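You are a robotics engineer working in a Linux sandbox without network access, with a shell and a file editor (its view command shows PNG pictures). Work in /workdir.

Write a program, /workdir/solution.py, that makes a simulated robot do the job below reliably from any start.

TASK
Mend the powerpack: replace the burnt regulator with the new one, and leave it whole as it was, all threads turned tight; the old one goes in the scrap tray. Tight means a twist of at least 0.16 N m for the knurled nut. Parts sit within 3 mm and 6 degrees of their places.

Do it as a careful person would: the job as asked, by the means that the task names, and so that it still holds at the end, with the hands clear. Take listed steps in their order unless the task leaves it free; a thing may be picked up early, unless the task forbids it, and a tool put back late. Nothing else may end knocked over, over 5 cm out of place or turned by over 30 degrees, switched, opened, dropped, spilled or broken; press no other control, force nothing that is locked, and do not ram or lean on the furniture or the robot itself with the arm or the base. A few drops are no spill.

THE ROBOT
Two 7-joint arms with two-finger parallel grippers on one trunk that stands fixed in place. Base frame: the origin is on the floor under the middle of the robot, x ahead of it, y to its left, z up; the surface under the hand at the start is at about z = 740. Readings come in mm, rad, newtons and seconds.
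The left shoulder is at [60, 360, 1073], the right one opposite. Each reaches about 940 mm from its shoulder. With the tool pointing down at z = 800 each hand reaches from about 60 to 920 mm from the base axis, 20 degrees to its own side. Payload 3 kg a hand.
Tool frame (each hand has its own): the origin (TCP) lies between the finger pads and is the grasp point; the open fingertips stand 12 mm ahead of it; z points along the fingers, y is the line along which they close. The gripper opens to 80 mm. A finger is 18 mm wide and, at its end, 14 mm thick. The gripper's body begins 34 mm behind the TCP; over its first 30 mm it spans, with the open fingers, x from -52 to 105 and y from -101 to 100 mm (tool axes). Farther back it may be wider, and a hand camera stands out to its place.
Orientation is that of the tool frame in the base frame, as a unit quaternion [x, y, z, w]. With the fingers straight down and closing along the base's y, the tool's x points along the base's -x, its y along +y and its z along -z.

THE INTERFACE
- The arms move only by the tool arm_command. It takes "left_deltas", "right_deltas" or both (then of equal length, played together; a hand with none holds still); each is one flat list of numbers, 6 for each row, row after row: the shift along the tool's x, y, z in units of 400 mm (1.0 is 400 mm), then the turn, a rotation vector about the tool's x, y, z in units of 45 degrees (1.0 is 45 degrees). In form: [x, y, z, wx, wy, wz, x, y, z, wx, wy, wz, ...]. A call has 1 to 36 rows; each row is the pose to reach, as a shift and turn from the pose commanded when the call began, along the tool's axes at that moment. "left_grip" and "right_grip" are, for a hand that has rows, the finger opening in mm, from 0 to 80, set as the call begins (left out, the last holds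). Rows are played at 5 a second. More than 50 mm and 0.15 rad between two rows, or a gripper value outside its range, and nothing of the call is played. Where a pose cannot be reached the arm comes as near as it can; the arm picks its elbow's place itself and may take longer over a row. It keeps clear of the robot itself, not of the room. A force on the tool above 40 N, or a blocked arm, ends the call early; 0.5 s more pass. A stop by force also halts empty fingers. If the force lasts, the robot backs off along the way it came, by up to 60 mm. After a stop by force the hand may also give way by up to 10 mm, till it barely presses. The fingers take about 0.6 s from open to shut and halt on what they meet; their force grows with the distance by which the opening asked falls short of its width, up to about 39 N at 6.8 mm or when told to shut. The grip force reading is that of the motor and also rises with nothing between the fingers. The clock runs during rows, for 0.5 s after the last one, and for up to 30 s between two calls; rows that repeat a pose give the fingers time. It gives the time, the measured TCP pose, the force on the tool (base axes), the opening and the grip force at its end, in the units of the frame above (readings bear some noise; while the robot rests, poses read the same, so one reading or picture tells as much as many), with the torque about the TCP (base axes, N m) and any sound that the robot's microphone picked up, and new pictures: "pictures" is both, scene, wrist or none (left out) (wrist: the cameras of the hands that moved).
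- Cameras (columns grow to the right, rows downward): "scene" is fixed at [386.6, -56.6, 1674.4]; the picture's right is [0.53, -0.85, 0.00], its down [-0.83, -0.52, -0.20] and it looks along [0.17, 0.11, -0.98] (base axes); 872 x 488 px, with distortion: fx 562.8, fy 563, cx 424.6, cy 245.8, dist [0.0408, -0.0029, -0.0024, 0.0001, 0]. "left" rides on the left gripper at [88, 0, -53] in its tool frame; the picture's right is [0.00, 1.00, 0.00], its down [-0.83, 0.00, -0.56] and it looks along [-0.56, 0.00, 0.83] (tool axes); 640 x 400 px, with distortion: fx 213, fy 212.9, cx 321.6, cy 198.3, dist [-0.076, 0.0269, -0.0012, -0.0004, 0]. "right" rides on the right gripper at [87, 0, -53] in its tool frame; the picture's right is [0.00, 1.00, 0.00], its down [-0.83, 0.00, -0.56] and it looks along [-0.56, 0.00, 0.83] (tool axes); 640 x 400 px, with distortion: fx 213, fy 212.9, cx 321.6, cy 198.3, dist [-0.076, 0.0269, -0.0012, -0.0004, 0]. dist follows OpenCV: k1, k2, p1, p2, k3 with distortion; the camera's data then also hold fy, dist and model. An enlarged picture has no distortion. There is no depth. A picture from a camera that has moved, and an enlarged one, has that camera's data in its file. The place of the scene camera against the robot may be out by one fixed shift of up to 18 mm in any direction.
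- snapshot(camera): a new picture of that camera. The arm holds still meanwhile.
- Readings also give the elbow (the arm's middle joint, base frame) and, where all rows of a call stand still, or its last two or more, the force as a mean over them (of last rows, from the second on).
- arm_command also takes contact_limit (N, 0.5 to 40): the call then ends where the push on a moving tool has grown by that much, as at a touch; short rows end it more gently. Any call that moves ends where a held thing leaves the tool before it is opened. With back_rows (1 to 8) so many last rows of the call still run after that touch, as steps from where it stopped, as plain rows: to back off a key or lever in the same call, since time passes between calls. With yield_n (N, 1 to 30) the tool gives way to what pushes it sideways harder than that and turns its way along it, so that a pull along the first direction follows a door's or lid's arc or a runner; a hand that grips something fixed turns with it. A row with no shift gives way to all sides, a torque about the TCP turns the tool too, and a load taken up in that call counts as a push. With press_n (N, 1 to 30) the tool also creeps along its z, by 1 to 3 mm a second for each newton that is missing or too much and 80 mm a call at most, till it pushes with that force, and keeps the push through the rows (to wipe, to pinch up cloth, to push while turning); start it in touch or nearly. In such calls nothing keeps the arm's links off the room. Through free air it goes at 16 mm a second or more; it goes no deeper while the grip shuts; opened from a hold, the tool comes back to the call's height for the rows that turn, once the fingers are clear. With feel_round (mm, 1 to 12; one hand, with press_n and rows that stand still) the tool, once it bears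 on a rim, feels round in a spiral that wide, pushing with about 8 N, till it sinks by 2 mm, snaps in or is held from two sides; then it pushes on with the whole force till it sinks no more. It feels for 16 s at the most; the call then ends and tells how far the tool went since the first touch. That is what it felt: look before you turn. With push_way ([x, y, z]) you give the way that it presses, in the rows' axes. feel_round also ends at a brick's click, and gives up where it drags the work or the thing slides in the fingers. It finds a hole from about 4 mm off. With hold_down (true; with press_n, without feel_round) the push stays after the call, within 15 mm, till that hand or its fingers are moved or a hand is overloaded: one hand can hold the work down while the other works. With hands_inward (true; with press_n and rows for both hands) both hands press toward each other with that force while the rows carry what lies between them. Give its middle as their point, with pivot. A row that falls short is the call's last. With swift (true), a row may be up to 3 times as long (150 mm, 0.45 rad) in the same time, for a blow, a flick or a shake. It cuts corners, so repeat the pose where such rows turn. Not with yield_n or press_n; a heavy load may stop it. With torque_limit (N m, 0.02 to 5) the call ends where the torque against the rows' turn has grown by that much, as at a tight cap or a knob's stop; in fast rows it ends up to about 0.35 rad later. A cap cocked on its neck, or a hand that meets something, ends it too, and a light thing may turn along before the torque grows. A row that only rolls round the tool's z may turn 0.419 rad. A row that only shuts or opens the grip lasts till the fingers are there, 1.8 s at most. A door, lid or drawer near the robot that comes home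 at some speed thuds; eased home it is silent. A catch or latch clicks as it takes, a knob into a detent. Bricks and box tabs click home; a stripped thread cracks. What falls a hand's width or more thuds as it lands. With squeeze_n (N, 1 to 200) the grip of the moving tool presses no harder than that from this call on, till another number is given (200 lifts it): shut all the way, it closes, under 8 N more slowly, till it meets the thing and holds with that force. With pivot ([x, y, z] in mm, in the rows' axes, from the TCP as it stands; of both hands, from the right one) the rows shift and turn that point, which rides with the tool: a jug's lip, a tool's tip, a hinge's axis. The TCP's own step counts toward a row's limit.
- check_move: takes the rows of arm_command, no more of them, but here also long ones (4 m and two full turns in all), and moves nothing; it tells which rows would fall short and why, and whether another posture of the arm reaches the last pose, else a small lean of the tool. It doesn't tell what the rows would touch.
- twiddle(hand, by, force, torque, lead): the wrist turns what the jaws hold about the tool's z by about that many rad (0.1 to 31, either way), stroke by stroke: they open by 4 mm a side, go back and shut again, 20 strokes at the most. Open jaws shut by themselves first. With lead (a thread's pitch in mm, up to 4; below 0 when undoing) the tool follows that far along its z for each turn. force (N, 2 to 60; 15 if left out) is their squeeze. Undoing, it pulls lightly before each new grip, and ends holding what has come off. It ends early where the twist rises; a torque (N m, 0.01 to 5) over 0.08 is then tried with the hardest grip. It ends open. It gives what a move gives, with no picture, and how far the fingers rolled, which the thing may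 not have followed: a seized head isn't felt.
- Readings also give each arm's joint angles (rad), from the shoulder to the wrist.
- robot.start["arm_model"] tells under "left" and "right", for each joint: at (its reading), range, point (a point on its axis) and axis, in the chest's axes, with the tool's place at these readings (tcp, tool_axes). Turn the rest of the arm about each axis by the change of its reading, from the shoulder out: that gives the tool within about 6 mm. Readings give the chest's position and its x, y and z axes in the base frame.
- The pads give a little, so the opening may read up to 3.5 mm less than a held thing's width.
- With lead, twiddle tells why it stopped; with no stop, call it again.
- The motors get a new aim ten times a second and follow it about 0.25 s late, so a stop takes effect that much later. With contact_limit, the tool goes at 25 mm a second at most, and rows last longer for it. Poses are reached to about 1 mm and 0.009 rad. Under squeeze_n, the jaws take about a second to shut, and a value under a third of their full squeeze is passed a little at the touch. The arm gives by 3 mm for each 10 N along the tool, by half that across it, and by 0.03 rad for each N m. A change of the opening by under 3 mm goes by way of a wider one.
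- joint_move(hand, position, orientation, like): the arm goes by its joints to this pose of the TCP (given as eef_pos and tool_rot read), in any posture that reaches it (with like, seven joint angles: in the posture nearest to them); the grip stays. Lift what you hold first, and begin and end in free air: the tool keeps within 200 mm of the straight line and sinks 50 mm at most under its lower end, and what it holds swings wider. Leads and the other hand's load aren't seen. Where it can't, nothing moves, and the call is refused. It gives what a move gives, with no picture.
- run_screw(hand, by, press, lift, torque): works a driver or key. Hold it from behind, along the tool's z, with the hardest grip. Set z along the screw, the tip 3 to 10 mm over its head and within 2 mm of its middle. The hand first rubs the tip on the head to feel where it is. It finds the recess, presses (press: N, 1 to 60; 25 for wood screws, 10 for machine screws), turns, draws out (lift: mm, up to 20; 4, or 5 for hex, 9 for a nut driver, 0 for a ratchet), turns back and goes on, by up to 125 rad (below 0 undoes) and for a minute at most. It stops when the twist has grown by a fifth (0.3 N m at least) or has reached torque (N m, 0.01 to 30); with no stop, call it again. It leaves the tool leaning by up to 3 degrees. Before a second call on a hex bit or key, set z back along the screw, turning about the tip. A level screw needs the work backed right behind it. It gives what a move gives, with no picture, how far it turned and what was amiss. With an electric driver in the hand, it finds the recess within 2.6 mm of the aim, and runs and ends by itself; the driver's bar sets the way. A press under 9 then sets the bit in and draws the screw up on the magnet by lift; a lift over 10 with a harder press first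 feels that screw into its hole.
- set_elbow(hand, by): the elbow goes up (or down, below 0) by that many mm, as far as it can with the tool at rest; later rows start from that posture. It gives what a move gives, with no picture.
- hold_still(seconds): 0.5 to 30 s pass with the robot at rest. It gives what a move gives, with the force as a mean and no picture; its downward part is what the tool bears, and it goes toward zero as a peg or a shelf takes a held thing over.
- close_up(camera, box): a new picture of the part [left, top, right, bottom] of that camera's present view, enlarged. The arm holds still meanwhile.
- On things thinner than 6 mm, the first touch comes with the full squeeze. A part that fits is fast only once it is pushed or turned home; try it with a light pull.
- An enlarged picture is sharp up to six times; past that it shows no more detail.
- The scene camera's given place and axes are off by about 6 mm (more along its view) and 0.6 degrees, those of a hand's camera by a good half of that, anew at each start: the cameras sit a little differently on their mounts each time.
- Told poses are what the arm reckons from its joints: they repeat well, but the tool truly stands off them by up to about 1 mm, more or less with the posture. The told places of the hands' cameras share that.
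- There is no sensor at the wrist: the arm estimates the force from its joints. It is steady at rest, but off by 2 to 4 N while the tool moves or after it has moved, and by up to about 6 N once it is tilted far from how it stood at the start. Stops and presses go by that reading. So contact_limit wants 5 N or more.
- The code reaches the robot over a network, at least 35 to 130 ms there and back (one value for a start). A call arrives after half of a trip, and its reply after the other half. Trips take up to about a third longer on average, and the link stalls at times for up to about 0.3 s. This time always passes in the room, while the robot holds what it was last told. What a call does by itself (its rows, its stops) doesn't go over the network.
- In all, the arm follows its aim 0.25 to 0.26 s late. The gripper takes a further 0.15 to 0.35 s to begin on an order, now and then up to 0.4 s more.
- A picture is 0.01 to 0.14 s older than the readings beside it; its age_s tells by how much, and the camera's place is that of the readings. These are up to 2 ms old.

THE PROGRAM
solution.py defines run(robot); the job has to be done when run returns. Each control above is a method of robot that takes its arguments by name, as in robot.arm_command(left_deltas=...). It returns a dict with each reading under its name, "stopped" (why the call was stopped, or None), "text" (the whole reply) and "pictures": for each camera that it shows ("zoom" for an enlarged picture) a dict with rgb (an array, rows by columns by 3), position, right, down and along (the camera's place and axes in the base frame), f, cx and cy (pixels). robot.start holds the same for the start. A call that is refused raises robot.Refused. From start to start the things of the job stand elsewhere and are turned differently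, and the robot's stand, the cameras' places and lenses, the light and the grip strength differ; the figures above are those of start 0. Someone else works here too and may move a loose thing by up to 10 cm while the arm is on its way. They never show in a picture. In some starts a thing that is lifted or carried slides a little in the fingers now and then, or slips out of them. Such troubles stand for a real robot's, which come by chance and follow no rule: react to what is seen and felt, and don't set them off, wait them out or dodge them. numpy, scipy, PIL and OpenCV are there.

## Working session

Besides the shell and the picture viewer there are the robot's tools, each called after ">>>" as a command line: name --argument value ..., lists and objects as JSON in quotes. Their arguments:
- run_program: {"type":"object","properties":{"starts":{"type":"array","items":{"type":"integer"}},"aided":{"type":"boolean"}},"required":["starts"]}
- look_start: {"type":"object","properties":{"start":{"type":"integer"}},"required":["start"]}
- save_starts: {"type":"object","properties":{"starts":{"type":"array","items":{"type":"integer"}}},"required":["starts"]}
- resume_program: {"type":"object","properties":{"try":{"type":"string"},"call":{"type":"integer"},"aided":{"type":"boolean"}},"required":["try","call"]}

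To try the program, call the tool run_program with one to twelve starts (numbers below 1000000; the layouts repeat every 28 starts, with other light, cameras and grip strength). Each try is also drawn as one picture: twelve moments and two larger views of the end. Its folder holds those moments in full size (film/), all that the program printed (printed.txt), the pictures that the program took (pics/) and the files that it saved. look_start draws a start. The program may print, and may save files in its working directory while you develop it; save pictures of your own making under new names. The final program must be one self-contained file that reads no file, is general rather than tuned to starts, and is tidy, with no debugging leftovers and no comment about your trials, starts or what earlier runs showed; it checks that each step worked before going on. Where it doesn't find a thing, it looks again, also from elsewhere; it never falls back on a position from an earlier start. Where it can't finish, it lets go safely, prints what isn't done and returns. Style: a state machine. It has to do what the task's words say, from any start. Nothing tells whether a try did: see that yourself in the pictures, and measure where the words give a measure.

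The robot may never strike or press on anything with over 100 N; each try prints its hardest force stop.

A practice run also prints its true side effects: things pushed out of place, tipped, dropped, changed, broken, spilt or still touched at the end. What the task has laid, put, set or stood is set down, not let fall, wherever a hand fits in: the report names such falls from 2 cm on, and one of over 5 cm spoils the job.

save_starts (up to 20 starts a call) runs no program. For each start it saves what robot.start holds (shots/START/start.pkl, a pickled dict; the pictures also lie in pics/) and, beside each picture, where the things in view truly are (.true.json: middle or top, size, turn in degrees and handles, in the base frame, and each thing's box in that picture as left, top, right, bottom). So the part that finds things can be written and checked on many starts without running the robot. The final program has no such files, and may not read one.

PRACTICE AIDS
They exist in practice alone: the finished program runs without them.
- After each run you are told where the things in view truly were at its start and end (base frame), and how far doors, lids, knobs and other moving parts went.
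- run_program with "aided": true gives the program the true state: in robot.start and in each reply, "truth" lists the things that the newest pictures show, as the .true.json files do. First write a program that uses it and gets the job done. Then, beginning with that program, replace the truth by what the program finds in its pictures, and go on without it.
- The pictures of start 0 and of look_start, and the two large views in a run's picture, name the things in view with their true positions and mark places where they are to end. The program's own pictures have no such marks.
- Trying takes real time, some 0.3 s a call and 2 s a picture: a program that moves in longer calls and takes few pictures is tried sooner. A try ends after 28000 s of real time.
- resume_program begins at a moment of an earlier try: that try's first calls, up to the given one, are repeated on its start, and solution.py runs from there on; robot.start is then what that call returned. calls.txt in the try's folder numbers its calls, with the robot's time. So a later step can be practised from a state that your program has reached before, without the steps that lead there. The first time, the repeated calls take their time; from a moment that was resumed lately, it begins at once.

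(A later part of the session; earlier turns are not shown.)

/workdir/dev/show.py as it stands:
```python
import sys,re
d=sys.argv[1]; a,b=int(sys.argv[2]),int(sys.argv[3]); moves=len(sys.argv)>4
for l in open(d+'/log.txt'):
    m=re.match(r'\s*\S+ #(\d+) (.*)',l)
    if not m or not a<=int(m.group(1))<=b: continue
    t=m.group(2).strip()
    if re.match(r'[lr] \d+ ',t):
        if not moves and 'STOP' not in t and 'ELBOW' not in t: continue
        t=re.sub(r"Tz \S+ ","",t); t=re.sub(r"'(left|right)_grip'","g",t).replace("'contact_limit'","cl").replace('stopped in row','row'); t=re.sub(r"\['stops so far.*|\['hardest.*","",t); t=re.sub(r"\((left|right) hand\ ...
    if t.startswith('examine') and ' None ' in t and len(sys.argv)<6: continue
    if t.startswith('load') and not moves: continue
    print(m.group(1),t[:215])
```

```bash
cd /workdir; python3 dev/show.py runs/032_start162 112 195 m | cut -c1-200 | grep -v "^1[2-6][0-9] r\|examine" ; python3 dev/show.py runs/032_start169 286 312 m x| cut -c1-170; ls runs/032_start169 | head -30 | tr '\n' ' '; ls runs/032_start169/pics | head -400 | tail -300 | head -30 | tr '\n' ' '
```

```text
112 load knurled nut share 0.65/26 step [-0.1 0.0 0.1] [-0.1 0.1 0.0] MID [-0.2 0.5 -0.0] tilt 70.2/71
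113 l 19 {cl: 8} [653.5 130.6 761.8] yaw -132 F [-1.0 0.5 -1.0] gap 23.2 22.2 J[0.2 1.0 0.0 1.4 0.7 1.4 0.6] E[368 307 1167]
114 load knurled nut share 0.46/26 step [0.0 0.0 0.0] [0.0 0.0 0.0] MID [-0.3 0.2 -0.2] tilt 70.1/70
115 l 8 {cl: 6} [653.4 130.6 755.3] yaw -132 F [-1.2 -1.5 -0.7] gap 23.2 22.3 J[0.2 1.0 0.0 1.3 0.7 1.4 0.6] E[370 307 1163]  STOP row 8 the force on the tool changed by as much as was asked; the c
115 lower knurled nut height -0.5 off [0.3 -0.0 -0.5 0.1 0.0 -0.3]
116 l 1 {g: 32.0} [653.4 130.5 755.3] yaw -131 F [-1.1 -1.3 -1.1] gap 32.2 0.0 J[0.2 1.0 -0.0 1.3 0.7 1.4 0.6] E[369 306 1163]
117 l 3 {cl: 10} [653.3 130.3 776.8] yaw -131 F [-1.6 -0.8 -3.7] gap 32.2 0.0 J[0.2 1.0 -0.0 1.4 0.7 1.4 0.7] E[365 307 1178]
118 l 3 {} [653.3 130.5 849.7] yaw -131 F [-0.3 -2.2 -2.4] gap 32.2 0.0 J[0.2 0.8 -0.0 1.4 0.7 1.5 0.7] E[347 312 1221]
119 TOPPLED {'name': 'knurled nut', 'centre': [654.0, 124.0, 752.0], 'size': [24.0, 24.0, 15.0], 'yaw': -37.0, 'tilt': 90, 'foot_top_z': [735.0, 769.0]}
127 spot knurled nut 0.79/12[650 118 752] ERR [-4.3 -5.7 17.0] yaw 0.0 tilt 90.2/90
128 l 16 {} [641.6 59.7 980.9] yaw 153 F [1.1 0.5 -1.3] gap 32.2 0.0 J[0.5 0.4 0.0 1.7 -0.0 1.0 0.0] E[239 269 1331]
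136 spot knurled nut 0.64/10[649 117 753] ERR [-5.0 -6.9 18.1] yaw 0.0 tilt 90.1/90
137 l 6 {} [518.9 -64.4 980.8] yaw 137 F [0.3 1.9 -0.4] gap 32.2 0.1 J[0.6 0.3 0.1 1.9 -0.0 0.9 0.0] E[199 248 1346]
145 spot knurled nut 0.71/19[650 117 751] ERR [-3.9 -6.8 15.7] yaw 0.0 tilt 90.8/90
146 l 12 {} [756.8 184.6 979.6] yaw 166 F [-3.5 -0.8 0.5] gap 32.2 0.0 J[0.3 0.6 -0.1 1.4 0.1 1.1 -0.0] E[301 289 1282]
154 spot knurled nut NOTHING
155 l 17 {} [305.5 271.6 1149.4] yaw -150 F [2.3 1.2 -2.1] gap 32.2 0.0 J[0.3 -1.0 0.0 2.7 0.0 1.5 0.9] E[-148 429 1315]
164 spot knurled nut NOTHING
173 spot knurled nut 0.62/12[647 118 750] ERR [-7.0 -6.2 15.3] yaw 0.0 tilt 90.1/90
174 r 7 {} [629.9 80.0 979.1] yaw -143 F [-0.8 -2.0 -1.5] gap 80.0 0.0 J[0.4 0.7 0.4 1.4 -0.3 1.1 0.1] E[287 -241 1275]
176 spot knurled nut 0.75/20[648 117 752] ERR [-6.2 -7.0 17.3] yaw 0.0 tilt 90.0/90
177 r 5 {g: 80.0} [647.5 118.3 847.4] yaw -140 F [0.8 1.1 -0.6] gap 80.0 0.0 J[0.5 1.0 0.3 1.2 -0.3 1.0 0.1] E[321 -201 1188]
178 TIP knurled nut [22.5 15.0 22.5] right turn 90 lean -10 by 60 left 30 cost 49 [643 119 747]
179 r 3 {g: 31.0} [653.1 123.7 848.8] yaw -127 F [1.0 0.7 -1.5] gap 31.1 0.2 J[0.4 0.9 0.4 1.4 -0.4 0.8 -0.1] E[324 -222 1206]
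180 glance knurled nut share 0.72/64  m20 step [0.3 0.1 -0.0] 1.1 MID [-0.6 -0.5 -0.8] tilt 0.1/90
181 r 5 {} [654.0 123.4 781.7] yaw -126 F [0.5 -0.9 0.1] gap 31.1 0.0 J[0.4 1.0 0.4 1.3 -0.4 0.7 -0.1] E[335 -211 1166]
182 glance knurled nut share 0.72/57  m17 step [0.3 0.6 -0.1] -0.3 MID [-0.3 0.1 -0.8] tilt 0.0/90
183 r 6 {cl: 8} [653.1 124.6 759.1] yaw -126 F [1.8 0.3 0.1] gap 31.1 0.0 J[0.4 1.1 0.4 1.3 -0.4 0.7 -0.0] E[340 -210 1150]
184 r 1 {'squeeze_n': 25, g: 0.0} [653.4 124.6 759.4] yaw -126 F [0.8 0.0 -1.0] gap 22.6 24.7 J[0.4 1.1 0.4 1.3 -0.4 0.7 -0.0] E[340 -210 1150]
185 r 2 {cl: 12} [653.6 124.6 764.7] yaw -126 F [1.5 -0.6 -2.3] gap 22.6 24.8 J[0.4 1.1 0.4 1.3 -0.4 0.7 -0.0] E[339 -211 1154]
186 r 5 {} [653.2 124.2 853.5] yaw -126 F [0.6 1.0 -0.1] gap 22.6 24.4 J[0.4 0.9 0.4 1.4 -0.4 0.8 -0.1] E[325 -224 1207]
187 load knurled nut share 0.81/42 step [-0.3 -0.0 -0.8] [-0.1 0.1 -0.0] MID [0.2 0.3 0.0] tilt 0.1/90
188 r 19 {} [629.9 129.5 851.5] yaw -38 F [1.0 -2.9 -1.2] gap 22.6 24.8 J[0.7 1.0 0.2 1.3 -1.2 1.2 -1.0] E[274 -140 1185]
189 load knurled nut share 0.76/41 step [-0.1 -0.0 0.1] [-0.2 -0.0 -0.0] MID [-0.0 0.5 -0.5] tilt 60.1/150
190 r 19 {cl: 8} [630.4 128.6 814.1] yaw -38 F [1.5 -0.8 -1.8] gap 0.0 17.2 J[0.8 1.0 0.2 1.2 -1.2 1.2 -1.0] E[278 -133 1162]  STOP row 10 the held thing left the tool; the commanded pose is now th ['
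190 !!!!! SETBACK the right arm stopped lowering the knurled nut: stopped in row 10 (right hand): the held thing left the tool; the commanded pose is now the measured one
191 TRUTH moved knurled nut [349.0, 370.0, 11.0] -13.0 -> [343.0, 363.0, 7.0] -45.0 0
191 r 1 {g: 9.0} [630.3 128.4 814.3] yaw -38 F [0.9 -0.1 -2.7] gap 10.0 0.0 J[0.8 1.0 0.2 1.2 -1.2 1.2 -1.0] E[278 -133 1162]
192 r 3 {cl: 10} [630.3 129.0 836.8] yaw -38 F [1.8 -0.9 -1.1] gap 10.0 0.0 J[0.8 1.0 0.2 1.2 -1.2 1.2 -1.0] E[275 -137 1176]
193 r 2 {} [630.1 128.6 883.9] yaw -37 F [2.4 -1.5 -0.2] gap 10.0 0.0 J[0.7 0.9 0.2 1.3 -1.1 1.3 -1.0] E[269 -145 1203]
193 ===== LIFT_COVER turns 6.00 real 412
193 plan cover right turn 0 lean 0 skew 0 cost 7  [497 -74 740]
194 r 14 {g: 49.0} [617.5 -123.5 889.3] yaw -99 F [1.3 1.3 -0.7] gap 49.0 0.0 J[0.0 0.4 0.4 2.0 -0.2 0.7 -0.8] E[263 -323 1326]
195 glance cover share 1.00/144  m86 step [-1.1 0.5 -0.1] 0.1 ERR [-1.5 -0.9 -0.2] yaw -0.1 tilt 0.3/0
286 TOPPLED {'name': 'heat sink', 'centre': [651.0, 274.0, 766.0], 'size': [52.0, 38.0, 22.0], 'yaw': -132.0, 'tilt': 90, 'foot_top_z': [740.0, 792.0]}
288 examine heat sink None TRUE 90 [651.0, 274.0, 766.0]
289 examine heat sink None TRUE 90 [651.0, 274.0, 766.0]
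290 examine heat sink None TRUE 90 [651.0, 274.0, 766.0]
291 examine heat sink None TRUE 90 [651.0, 274.0, 766.0]
292 examine heat sink share 0.77/22 merit 6 tilt 93 at [651.2 275.4 748.1] TRUE 90 [651.0, 274.0, 766.0]
293 examine heat sink None TRUE 90 [651.0, 274.0, 766.0]
294 examine heat sink None TRUE 90 [651.0, 274.0, 766.0]
294 spot heat sink 0.77/6[659 284 749] ERR [7.5 9.5 8.8] yaw -165.7 tilt 93.4/90
295 l 16 {} [579.2 125.8 978.8] yaw 156 F [0.4 0.5 -0.5] gap 45.5 0.2 J[0.5 0.2 -0.0 2.1 0.0 0.9 -0.0] E[182 303 1370]
297 examine heat sink None TRUE 90 [651.0, 274.0, 766.0]
298 examine heat sink None TRUE 90 [651.0, 274.0, 766.0]
299 examine heat sink None TRUE 90 [651.0, 274.0, 766.0]
300 examine heat sink None TRUE 90 [651.0, 274.0, 766.0]
301 examine heat sink None TRUE 90 [651.0, 274.0, 766.0]
302 examine heat sink None TRUE 90 [651.0, 274.0, 766.0]
303 examine heat sink None TRUE 90 [651.0, 274.0, 766.0]
303 spot heat sink NOTHING
304 l 6 {} [456.5 4.2 979.2] yaw 138 F [0.5 1.1 0.6] gap 45.5 0.1 J[0.6 0.1 0.1 2.2 -0.0 0.8 0.0] E[140 292 1382]
306 examine heat sink None TRUE 90 [651.0, 274.0, 766.0]
307 examine heat sink None TRUE 90 [651.0, 274.0, 766.0]
308 examine heat sink share 0.68/25 merit 4 tilt 22 at [837.5 331.2 751.2] TRUE 90 [651.0, 274.0, 766.0]
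309 examine heat sink None TRUE 90 [651.0, 274.0, 766.0]
310 examine heat sink None TRUE 90 [651.0, 274.0, 766.0]
311 examine heat sink None TRUE 90 [651.0, 274.0, 766.0]
312 examine heat sink None TRUE 90 [651.0, 274.0, 766.0]
312 spot heat sink 0.68/4[835 328 741] ERR [183.9 53.9 1.1] yaw 161.7 tilt 22.4/90
calls.txt ex_1000.pkl ex_1001.pkl ex_1002.pkl ex_1003.pkl ex_1004.pkl ex_1012.pkl ex_1013.pkl ex_1014.pkl ex_1015.pkl ex_1016.pkl ex_1017.pkl ex_1018.pkl ex_1021.pkl ex_1022.pkl ex_1023.pkl ex_1024.pkl ex_1025.pkl ex_1026.pkl ex_1027.pkl ex_1030.pkl ex_1031.pkl ex_1032.pkl ex_1033.pkl ex_1034.pkl ex_1035.pkl ex_1036.pkl ex_1039.pkl ex_1040.pkl ex_1041.pkl 1040_zoom.json 1040_zoom.png 1041_zoom.json 1041_zoom.png 1042_zoom.json 1042_zoom.png 1043_zoom.json 1043_zoom.png 1046_left.json 1046_left.png 1047_zoom.json 1047_zoom.png 1048_zoom.json 1048_zoom.png 1049_zoom.json 1049_zoom.png 1050_zoom.json 1050_zoom.png 1051_zoom.json 1051_zoom.png 1052_zoom.json 1052_zoom.png 1053_zoom.json 1053_zoom.png 1055_left.json 1055_left.png 1056_zoom.json 1056_zoom.png 1057_zoom.json 1057_zoom.png 
```

```bash
cd /workdir; wc -l dev/src/*; cat dev/src/40_arm*
```

```text
  134 dev/src/10_geometry.py
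  115 dev/src/20_edges.py
  182 dev/src/25_things.py
  182 dev/src/30_view.py
  125 dev/src/35_find.py
  240 dev/src/40_arm.py
  346 dev/src/50_plan.py
  331 dev/src/60_crew.py
  274 dev/src/70_job.py
 1929 total


# ---------------------------------------------------------------- the arms

ROW_UNITS = np.array([400.0] * 3 + [math.pi / 4] * 3)
MOUNT = make_pose((86.65, 0, -52.8), Rotation.from_matrix(
    [[0, -0.8269, -0.5624], [1, 0, 0], [0, -0.5624, 0.8269]]).as_rotvec())
WRIST_BACK, WRIST_ASIDE = 207.0, 88.0
UPPER_ARM, FOREARM, FOREARM_KINK = 326.6, 392.8, 12 * DEG
WRIST_NEAR, WRIST_EASY, WRIST_LIMIT = 260.0, 670.0, 706.0
MOST_ACROSS = 51 * DEG      # how far an arm reaches across the trunk


def finger_edges(gap):
    """The edges of the dark finger pads, in the tool's frame."""
    edges = []
    for side in (-1, 1):
        def at(x, y, z):
            return x, side * (gap / 2 + y), z
        edges += [line(at(8.75, 2, 9.68), at(8.75, 7.5, 9.83), (0, 0, 1), DARKER, 5),
                  line(at(8.75, 9.46, 7), at(8.75, 9.46, -4), (0, side, 0), DARKER, 8),
                  line(at(6, 8.05, -5.78), at(-7, 8.05, -5.78), (0, side, 0), DARKER, 7),
                  line(at(-8.75, 1.5, -5.32), at(-8.75, 6.2, -5.44), (-1, 0, 0), DARKER, 5)]
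    return joined(edges)


def hand_bodies(gap):
    """The convex parts of the hand that its own camera sees."""
    bodies = [box_points((-35, 35), (-101, 101), (-34, -45))]
    for side in (-1, 1):
        pad = box_points((-10, 10), side * (gap / 2 + np.array([-0.5, 15.5])), (-7, 11.5))
        root = box_points((-13, 13), side * (gap / 2 + np.array([8, 32])), [-36])
        bodies += [pad, np.vstack([pad[np.abs(pad[:, 1]) > gap / 2 + 5], root])]
    return bodies


@lru_cache
def hand_points(gap, side):
    """Points all over the outside of the left (1) or right (-1) hand and its wrist, in the tool's frame."""
    points = [box_points((-30, -15, 0, 15, 30), spaced(84, 12), [-34]),
              box_points((-30, 30), spaced(84, 21), (-60, -95)),
              box_points((-15, 0, 15), (-101, -92, 92, 101), (-34, -75)),
              box_points(np.linspace(45, 105, 6), spaced(21, 12), [-41]), box_points([105], (-21, 21), [-75]),
              box_points((-52, -41), (-20, 0, 20), [-45]), box_points([-52], (-20, 0, 20), (-70, -95)),
              carry(flat_pose(0, 0, 0, side * 135 * DEG), box_points((66, 88), (-22, 0, 22), (-105, -165)))]
    points += [[radius * heading(k * 30 * DEG) + UP * z for k in range(12)]
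               for radius, z in ((55, -120), (65, -207), (55, -260))]
    for outward, z in ((0, 12), (5, 12), (10, 12), (14.5, 12), (16.5, -6), (22, -20), (27, -34)):
        points.append(box_points(spaced(9, 6), (-gap / 2 - outward, gap / 2 + outward), [z]))
    return np.vstack(points)


def path(start, end, step, turn=0.14, spin=None):
    """Even poses from start (left out) to end; spin is the turn about the vertical on the way."""
    spin = wrap(yaw_of(end) - yaw_of(start)) if spin is None else spin
    shift, lean = end[:3, 3] - start[:3, 3], offset(start, spun(end, -spin))[3:]
    count = max(1, math.ceil(np.linalg.norm(shift) / step),
                math.ceil((abs(spin) + np.linalg.norm(lean)) / turn))
    return [shifted(spun(start @ make_pose(turn=lean * part), spin * part), shift * part)
            for part in np.arange(1, count + 1) / count]


class Arm:
    """One arm with its gripper and camera."""

    def __init__(self, robot, hand):
        self.robot, self.hand, self.reading = robot, hand, robot.start
        model = robot.start["arm_model"][hand]
        self.shoulder = np.add(robot.start["chest position"], model["point"][0])
        self.side = np.sign(self.shoulder[1])
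        self.rolls = np.sort(np.multiply(model["range"][6], np.sign(model["axis"][6][2])))
        self.aim = self.pose        # where the tool settles under the present command
        self.settled = 1            # free moves that this estimate rests on
        self.mount = MOUNT
        self.load = None            # the thing in the fingers
        self.held = None            # its pose in the tool's frame
        self.width = None           # the opening that it gave
        self.shut = False
        self.parked = False

    @property
    def pose(self):
        turn = Rotation.from_quat(self.reading[self.hand + "_tool_rot"]).as_rotvec()
        return make_pose(self.reading[self.hand + "_eef_pos"], turn)

    @property
    def gap(self):
        return self.reading[self.hand + "_finger_gap"]

    @property
    def elbow(self):
        return self.reading[self.hand + "_elbow"]

    @property
    def twisted(self):
        """Whether many moves have wound up the upper arm or the forearm about its own axis."""
        joints = self.reading[self.hand + "_joint angles"]
        return abs(joints[2]) > 0.9 or abs(joints[4]) > 1.8

    def holds(self):
        """Whether the load is still between the fingers."""
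        return abs(self.gap - self.width) < 3

    # ------------------------------------------------------------ reach

    def posture(self, tools):
        """For one tool pose or many: the wrist's distance from the shoulder, and its roll."""
        x, y, z = np.einsum("...ij,...i->j...", tools[..., :3, :3], self.shoulder - tools[..., :3, 3])
        middle = self.rolls.mean()
        return np.hypot(np.hypot(x, y) - WRIST_ASIDE, z + WRIST_BACK), middle + wrap(np.arctan2(y, x) - middle)

    def bend(self, tools):
        """How far the hand is bent down from the line of the forearm, with the elbow up."""
        x, y, z = np.moveaxis(tools[..., :3, 3] - self.shoulder, -1, 0)
        out = np.hypot(x, y)
        slope = np.arctan2(-tools[..., 2, 2], (tools[..., 0, 2] * x + tools[..., 1, 2] * y) / out)
        ahead = out - WRIST_BACK * np.cos(slope) - WRIST_ASIDE * np.sin(slope)
        below = -z - WRIST_BACK * np.sin(slope) + WRIST_ASIDE * np.cos(slope)
        reach = np.hypot(ahead, below)
        inner = np.arccos(np.clip((reach ** 2 + FOREARM ** 2 - UPPER_ARM ** 2) / (2 * reach * FOREARM), -1, 1))
        return slope - np.arctan2(below, ahead) - inner - FOREARM_KINK

    def strain(self, tools):
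        """A cost that grows towards the limits of the arm, and is infinite beyond them."""
        reach, roll = self.posture(tools)
        spare = np.minimum(roll - self.rolls[0], self.rolls[1] - roll)
        cost = (((reach - np.clip(reach, WRIST_NEAR, WRIST_EASY)) / 10) ** 2
                + (np.maximum(0.2 - self.bend(tools), 0) / 0.1) ** 2
                + 0.4 * np.abs(roll) + 8 * np.maximum(0.7 - spare, 0))
        x, y, _ = np.moveaxis(tools[..., :3, 3] - self.shoulder, -1, 0)
        across = np.arctan2(-self.side * y, x)
        return np.where((reach < WRIST_LIMIT) & (spare > 0.25) & (across < MOST_ACROSS), cost, np.inf)

    def drawn_in(self, tool, reach):
        """The tool pose, moved towards the shoulder as far as the wrist lies beyond that reach."""
        x, y, _ = self.shoulder - tool[:3, 3]
        return shifted(tool, heading(math.atan2(y, x)) * max(self.posture(tool)[0] - reach, 0))

    def spin_between(self, start, end):
        """The turn about the vertical from one tool pose to another that the wrist can make."""
        roll = self.posture(end)[1] - self.posture(start)[1]
        return roll + wrap(yaw_of(end) - yaw_of(start) - roll)

    def hull(self, tool, gap):
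        """Points all over the hand at that pose and opening."""
        return carry(tool, hand_points(round(gap), self.side))

    def bulk(self, tool):
        """Points all over the hand and what it holds now, at that pose."""
        points = self.hull(tool, self.gap)
        return np.vstack([points, carry(tool @ self.held, self.load.corners())]) if self.load else points

    # ------------------------------------------------------------ moves

    def play(self, poses, grip=None, free=True, **options):
        """Pass through these poses; False if the arm stopped short. Free: nothing is touched."""
        if grip is not None:
            options[self.hand + "_grip"], self.shut = float(grip), grip == 0
        while poses:
            rows = np.array([offset(self.aim, pose) for pose in poses[:36]])
            count = 1 + np.argmax(np.append(np.linalg.norm(rows[:-1, 3:], axis=1) > 2.7, True))
            options[self.hand + "_deltas"] = (rows[:count] / ROW_UNITS).ravel().tolist()
            self.reading = self.robot.arm_command(**options)
            options.pop(self.hand + "_grip", None)
            self.aim, poses = poses[count - 1], poses[count:]
            miss = offset(self.aim, self.pose)
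            short = np.linalg.norm(miss[:3]) > 8 or np.linalg.norm(miss[3:]) > 0.1
            if self.reading["stopped"] or short or "press_n" in options:
                self.aim, self.settled = self.pose, 0
                return not self.reading["stopped"] and (not short or "press_n" in options)
            if free:
                self.settled = min(self.settled + 1, 4)
                self.aim = self.aim @ make_pose(miss[:3] / self.settled, miss[3:] / self.settled)
        return True

    def move(self, goal, step=40.0, **options):
        return self.play(path(self.aim, goal, step), **options)

    def rise(self, by, step=15.0, **options):
        return self.move(shifted(self.aim, UP * by), step, **options)

    def set_fingers(self, gap, **options):
        self.play([self.aim], grip=gap, free=False, **options)

    def roll(self, angle, turn=0.4, **options):
        """Turn the tool about its own z; a positive angle tightens."""
        count = math.ceil(abs(angle) / turn)
        return self.play([self.aim @ flat_pose(0, 0, 0, angle * (k + 1) / count) for k in range(count)],
                         **options)

    def untwist(self):
        """Take a posture like the first one again; the tool swings about meanwhile."""
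        self.reading = self.robot.joint_move(hand=self.hand, position=self.reading[self.hand + "_eef_pos"],
                                             orientation=self.reading[self.hand + "_tool_rot"],
                                             like=self.robot.start[self.hand + "_joint angles"])
        self.aim, self.settled = self.pose, 1

    def raise_elbow(self):
        self.reading = self.robot.set_elbow(hand=self.hand, by=100)
        self.aim, self.settled = self.pose, 1

    # ------------------------------------------------------------ the camera

    def calibrate(self):
        """Learn from an enlarged picture of the fingers how the camera truly sits on the hand."""
        picture = self.robot.close_up(camera=self.hand, box=[150, 180, 490, 392])["pictures"]["zoom"]
        edges = finger_edges(self.gap).moved(inverse(MOUNT))
        starts = [make_pose(shift) for shift in box_points(spaced(8, 1.6), spaced(8, 1.6), spaced(16, 2))]
        slack = (2.5, 2.5, 4, 0.0035, 0.0035, 0.0035)
        fit = View(picture, np.eye(4)).best_fit(edges, np.eye(4), starts, slack, step=1.5)
        if fit.share > 0.6:
            self.mount = MOUNT @ inverse(fit.pose)
        return fit.share > 0.6

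    def view(self, picture, load_hidden=True):
        tool = camera_pose(picture) @ inverse(MOUNT)
        view = View(picture, tool @ self.mount, tool)
        for body in hand_bodies(self.gap):
            view.hide(carry(tool, body))
        if self.load and load_hidden:
            view.hide(carry(tool @ self.held, self.load.corners(1.5)))
        return view

    def snapshot(self):
        return self.view(self.robot.snapshot(camera=self.hand)["pictures"][self.hand])

    def zoom(self, points):
        """An enlarged picture of these points, or None where they lie outside the camera's field."""
        lens = Lens(self.robot.start["pictures"][self.hand])
        pixels = lens.pixels(carry(inverse(self.pose @ self.mount), points))
        pixels = pixels[pixels[:, 0] > -1e3]
        if not len(pixels):
            return None
        low, high = np.clip(pixels.min(0), 0, lens.size), np.clip(pixels.max(0), 0, lens.size)
        if np.min(high - low) < 8:
            return None
        half = np.max(np.append((high - low) / lens.size, 1 / 6)) * lens.size / 2
        middle = np.clip((low + high) / 2, half, lens.size - half)
        box = np.r_[middle - half, middle + half].round().astype(int).tolist()
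        return self.robot.close_up(camera=self.hand, box=box)["pictures"]["zoom"]
```

```bash
cd /workdir; cat dev/src/60_crew*
```

```text
# ---------------------------------------------------------------- handling things

TRAVEL_Z = TABLE_Z + 95     # clear of all that stands on the table
HOVER = 70.0                # over a grasp, the height from which the camera has a good view
NEAR = 22.0                 # and the height at which the fingertips just clear the thing
ELBOW_ROOM = 200.0          # what the elbow is to keep off the wall
SURE = 0.5                  # the share of a thing's edges that has to match
SURER = 0.6                 # and of one that may lie any way up
FIRM, HARDEST = 25, 200     # squeezes

# How a held thing may stray in the tool's axes; the nut lies in the grooves of the pads.
IN_HAND = (6, 0.3, 6, 0.01, 0.15, 0.01)
IN_GROOVES = (0.15, 0.15, 6, 0.005, 0.02, 0.005)

# Where else a part is tried that does not go on its seat, in the base's axes.
FEELERS = ((0, 0), (-0.9, 0), (0.9, 0), (0, -0.9), (0, 0.9), (0, 0))


class Crew:
    """Both arms at the table: they look, pick up, lay down and seat."""

    def __init__(self, robot):
        self.robot = robot
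        self.arms = [Arm(robot, hand) for hand in ("left", "right")]
        self.scene = Scene(self.arms)

    # ------------------------------------------------------------ getting about

    @staticmethod
    def must(arm, arrived, doing):
        if not arrived:
            raise Setback(f"the {arm.hand} arm stopped {doing}: {arm.reading['stopped'] or 'out of reach'}")

    @staticmethod
    def above(arm, tool):
        """The tool pose raised till hand and load clear all that is on the table."""
        return shifted(tool, UP * max(TRAVEL_Z - arm.bulk(tool)[:, 2].min(), 0))

    def hover(self, arm, tool):
        return self.above(arm, shifted(tool, UP * HOVER))

    def fly(self, arm, goal, grip=None):
        """Go up, then across, clear of the wall and within reach, to a goal in free air."""
        table, start = self.scene.table, self.above(arm, arm.aim)
        if start[2, 3] > arm.aim[2, 3] + 4:
            self.must(arm, arm.move(start, 20), "rising")

        def wall(tool):
            return table.to_wall(arm.bulk(tool)).min()

        keep, poses = min(wall(start), wall(goal), 25), [arm.aim]
        reach = max(arm.posture(start)[0], arm.posture(goal)[0], WRIST_EASY)
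        for pose in path(start, goal, 30, spin=arm.spin_between(start, goal)):
            pose = arm.drawn_in(self.above(arm, pose), reach)
            pose = shifted(pose, table.pose[:3, 1] * min(wall(pose) - keep, 0))
            poses += path(poses[-1], pose, 45, 0.145)
        self.must(arm, arm.play(poses[1:], grip), "on its way")

    def park(self, arm):
        self.fly(arm, tool_down((305, 271 * arm.side, 1150), -arm.side * 150 * DEG))
        arm.parked = True

    def travel(self, arm, goal, grip=None):
        """Fly to a goal with the other arm out of the way, and keep the elbow off the wall."""
        for other in self.arms:
            if other is not arm and not other.parked:
                self.park(other)
        arm.parked = False
        if arm.twisted:
            self.fly(arm, self.scene.lookout(arm, 0))
            arm.untwist()
        self.fly(arm, goal, grip)
        if self.scene.table.to_wall(arm.elbow) < ELBOW_ROOM:
            arm.raise_elbow()

    # ------------------------------------------------------------ looking

    def overview(self):
        """The view of the scene camera."""
        picture = self.robot.snapshot(camera="scene")["pictures"]["scene"]
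        return View(picture, camera_pose(picture))

    def glance(self, arm, thing, pose, doubt):
        """The fit of a thing within doubt (mm) of this pose, from an enlarged picture, or None."""
        picture = arm.zoom(carry(pose, thing.corners(doubt + 3)))
        fit = picture and match(arm.view(picture), thing, pose, doubt)
        return fit if fit and fit.share >= SURE and fit.matched >= 16 else None

    def examine(self, arm, thing, pose):
        """The fit of a fallen part near this pose, whichever way up it lies, or None."""
        picture = arm.zoom(carry(pose, thing.corners(14)))
        fit = picture and recognise(arm.view(picture), thing, pose)
        sound = fit and fit.share >= SURER and fit.matched >= 16
        return fit if sound and room(carry(fit.pose, thing.core()), self.scene.others(thing)) > INSIDE else None

    def spot(self, views, thing):
        """Fits of a thing in the arms' present views, up to the first one that convinces."""
        scene, fits = self.scene, []
        found = [(score, guess, arm) for arm, view in views.items() for foot in scene.heights(thing)
                 for score, guess in sightings(view, thing, scene.table, foot, scene.others(thing))]
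        for _, guess, arm in sorted(found, key=lambda sighting: -sighting[0])[:7]:
            if thing.twofold and thing.pose is not None and guess[:3, 0] @ thing.pose[:3, 0] < 0:
                guess = spun(guess, math.pi)
            tumbled = thing.fallen and thing.solid
            fit = self.examine(arm, thing, guess) if tumbled else self.glance(arm, thing, guess, 8)
            if fit:
                fits.append(fit)
                if fit.convincing:
                    break
        return fits

    def find(self, thing, views=None):
        """Seek a thing from where the hands are, and then from one lookout after another."""
        thing.lost = True
        lookouts = [(arm, tool) for arm in sorted(self.arms, key=lambda arm: arm.parked)
                    for tool in (self.scene.lookout(arm, along) for along in (0, 0.55, -0.55))
                    if arm.strain(tool) < math.inf]
        fits = self.spot(views or {arm: arm.snapshot() for arm in self.arms if not arm.parked}, thing)
        for arm, tool in lookouts:
            if any(fit.convincing or not thing.fallen for fit in fits):
                break
            self.travel(arm, tool)
            fits += self.spot({arm: arm.snapshot()}, thing)
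        if not fits:
            thing.fallen = bool(thing.seat) and not thing.seated
            raise Setback(f"the {thing.name} is nowhere to be seen")
        self.scene.note(thing, max(fits, key=lambda fit: (fit.convincing, fit.merit)).pose)

    def locate(self, thing):
        """Find a thing that was lost, and see from close by how a fallen one lies."""
        if thing.lost:
            self.find(thing)
        if thing.fallen:
            arm, tool = self.scene.vantage(thing)
            self.travel(arm, tool, WIDEST)
            fit = thing.solid and self.examine(arm, thing, thing.pose)
            if fit:
                thing.pose = fit.pose
            if tilt_of(thing.pose) < TOPPLED:
                self.watch(arm, thing, 3 if fit else 8)
                self.scene.settle(thing)

    def review(self):
        """See anew where the loose things lie."""
        for thing in self.scene.others(self.scene.base):
            if not thing.seated and not thing.fallen:
                self.find(thing)

    def watch(self, arm, thing, doubt):
        """Bring a thing's pose up to date; where it is gone, find it and begin the step anew."""
        fit = self.glance(arm, thing, thing.pose, doubt)
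        if fit is None:
            if thing in self.scene.things:
                self.find(self.scene.anchor() if thing.seated else thing)
            raise Setback(f"the {thing.name} was not where it had been seen")
        self.scene.note(thing, fit.pose)

    def check_load(self, arm):
        """Measure how the held thing sits in the fingers; False if the picture leaves that open."""
        thing = arm.load
        if not arm.holds():
            raise Setback(f"the {thing.name} has slipped from the fingers")
        view = arm.view(arm.zoom(carry(arm.pose @ arm.held, thing.corners(9))), load_hidden=False)
        grooved = thing is self.scene.nut
        aside, leans = ([0], [0]) if grooved else (spaced(9, 1.5), range(-18, 19, 3))
        starts = [view.tool @ make_pose(shift, (0, lean * DEG, 0))
                  for shift in box_points(aside, [0], np.arange(-6, 15, 1.5)) for lean in leans]
        fit = view.best_fit(thing.edges.moved(arm.held), view.tool, starts, IN_GROOVES if grooved else IN_HAND)
        if fit.share >= SURE:
            arm.held = inverse(view.tool) @ fit.pose @ arm.held
        return fit.share >= SURE

    # ------------------------------------------------------------ picking up and letting go

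    def reach_for(self, thing, grasp):
        """Bring the open fingers round a thing."""
        arm, scene, planned = grasp.arm, self.scene, thing.pose
        self.travel(arm, self.hover(arm, grasp.tool(planned)), grasp.opening)
        if thing.seated and thing is not scene.anchor():
            self.watch(arm, scene.anchor(), 8)
        self.watch(arm, thing, 8)
        tool = grasp.tool(thing.pose)
        if planned[:3, 0] @ thing.pose[:3, 0] < 0.8 or scene.effort(arm, tool, grasp.openings, thing) == math.inf:
            raise Setback(f"the {thing.name} lies otherwise than was planned for")
        self.must(arm, arm.move(shifted(tool, UP * NEAR), 15), "coming down")
        self.watch(arm, thing, 2)
        tool = grasp.tool(thing.pose)
        over = shifted(tool, UP * NEAR)
        self.must(arm, arm.play([over] + path(over, tool, 5), contact_limit=8), f"at the {thing.name}")

    @staticmethod
    def grip(arm, thing, width, squeeze):
        arm.set_fingers(0, squeeze_n=squeeze)
        if not -3.5 < arm.gap - width < 2:
            raise Setback(f"the fingers did not close on the {thing.name}")

    def take(self, thing, grasp):
        """Lift the thing that is between the fingers, and see that it came along."""
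        arm = grasp.arm
        self.grip(arm, thing, grasp.width, HARDEST if thing is self.scene.cover else FIRM)
        arm.load, arm.held, arm.width = thing, inverse(grasp.hold), arm.gap
        down, guided = arm.aim, 6 if self.scene.on_table(thing) else thing.entry + 4
        if not arm.rise(guided, 5, contact_limit=12, free=False) and arm.holds():
            arm.load = None
            arm.move(down, 5, contact_limit=20, free=False)
            raise Setback(f"the {thing.name} does not come free")
        thing.seated = thing.fallen = False
        self.must(arm, arm.move(self.above(arm, arm.aim), 20), f"lifting the {thing.name}")
        self.check_load(arm)

    def fetch(self, thing, spots, suits):
        """Take up a thing by a grasp that suits one of its spots; gives the arm and that spot."""
        scene = self.scene
        for _ in range(3):
            plan = scene.plan(thing, spots(thing), suits)
            arm, goal = plan.grasp.arm, plan.goal
            if spots == scene.seat_spots and not plan.relay and not thing.fallen:
                # The pack is measured now, by the same hand, while that is still empty.
                stood = scene.base.pose
                self.travel(arm, self.hover(arm, goal @ plan.grasp.hold), plan.grasp.opening)
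                self.watch(arm, scene.anchor(), 8)
                goal = scene.base.pose @ inverse(stood) @ goal
            self.reach_for(thing, plan.grasp)
            self.take(thing, plan.grasp)
            if not plan.relay:
                return arm, goal
            self.lay(arm, goal)
        raise Setback(f"no grasp suits the {thing.name}")

    def release(self, arm):
        """Open the fingers and draw the hand up and off."""
        if arm.shut:
            arm.set_fingers(round(arm.gap + 9))
        arm.load = None
        self.must(arm, arm.rise(NEAR, 8, contact_limit=10), "leaving")
        self.must(arm, arm.move(self.above(arm, shifted(arm.aim, UP * (HOVER - NEAR))), 25), "leaving")

    def let_go(self):
        """Leave both hands empty and clear of the table; what they hold is set down."""
        for arm in self.arms:
            thing = arm.load
            if thing:
                thing.pose = arm.pose @ arm.held
                if arm.holds():
                    self.lay(arm, self.scene.resting_place(arm, self.scene.table_spots(thing)))
                else:
                    arm.load, thing.lost, thing.fallen = None, True, True
            if self.above(arm, arm.aim)[2, 3] > arm.aim[2, 3] + 4:
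                self.release(arm)

    # ------------------------------------------------------------ putting down

    def descend(self, arm, goal, height):
        """Bring the held thing down to that height over its goal, and measure it again."""
        tool = goal @ inverse(arm.held)
        over = at_height(tool, arm.aim[2, 3])
        poses = path(arm.aim, over, 10) + path(over, shifted(tool, UP * height), 5)
        self.must(arm, arm.play(poses, contact_limit=8), f"lowering the {arm.load.name}")
        self.check_load(arm)

    @staticmethod
    def touch_down(arm, goal, height, push):
        """From that height, let the held thing down till it bears; gives how far over its goal it is."""
        tool = goal @ inverse(arm.held)
        over = shifted(tool, UP * height)
        arm.play(path(arm.aim, over, 5) + path(over, shifted(tool, UP * -3.5), 1.5), contact_limit=push, free=False)
        if not arm.holds():
            raise Setback(f"the {arm.load.name} has slipped from the fingers")
        arm.aim = arm.pose
        return arm.pose[2, 3] - tool[2, 3]

    def set_down(self, arm, goal):
        """Bring the held thing to a goal on the table or in the tray, and let go once it bears."""
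        thing = arm.load
        self.travel(arm, self.above(arm, goal @ inverse(arm.held)))
        self.check_load(arm)
        self.scene.tried.append(replace(thing, pose=goal))
        self.descend(arm, goal, 6)
        if self.touch_down(arm, goal, 6, 6) > 4:
            raise Setback(f"something is in the way of the {thing.name}")
        self.scene.tried.clear()
        thing.pose = levelled(goal, carry(goal, thing.underside())[:, 2].min())
        self.release(arm)

    def lay(self, arm, goal):
        """Set the held thing down, and see that it stays there."""
        thing = arm.load
        self.set_down(arm, goal)
        self.watch(arm, thing, 8)

    def make_ready(self, thing):
        """Locate a part; a toppled one is tipped from face to face till it stands upright."""
        for _ in range(6):
            self.locate(thing)
            if tilt_of(thing.pose) < TOPPLED:
                return
            if not thing.solid:
                break
            lying, top = thing.as_it_lies()
            self.scene.settle(lying)
            thing.lost = True
            plan = self.scene.tipping(lying, top)
            self.reach_for(lying, plan.grasp)
            self.take(lying, plan.grasp)
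            self.set_down(plan.grasp.arm, plan.goal)
        raise Setback(f"the {thing.name} does not come upright")

    def insert(self, arm, goal, caught=lambda: True):
        """Bring the held part down on its seat; caught is a further test that it is there."""
        thing, anchor = arm.load, self.scene.anchor()
        self.travel(arm, self.hover(arm, goal @ inverse(arm.held)))
        known = self.check_load(arm) or thing.round
        if not known or carry(arm.held, (thing.handle[0], 0, thing.size[2]))[2] > 7:
            raise Setback(f"the {thing.name} does not sit well enough in the fingers")
        if thing is not self.scene.cover:
            seen = self.glance(arm, anchor, anchor.pose, 3)
            if seen is None or apart(seen.pose, anchor.pose) > 4:
                raise Setback("the pack has been moved")
        clear = thing.entry + 4
        self.descend(arm, goal, clear)
        for feeler in FEELERS:
            aside = self.scene.base.pose[:3, :2] @ feeler
            height = self.touch_down(arm, shifted(goal, aside), clear, 9)
            self.check_load(arm)
            if height < 2 and tilt_of(arm.pose @ arm.held) < 3 * DEG and caught():
                return
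            self.must(arm, arm.rise(clear - height, 5, free=False), f"lifting the {thing.name}")
            self.check_load(arm)
        raise Setback(f"the {thing.name} does not go on its seat")
```

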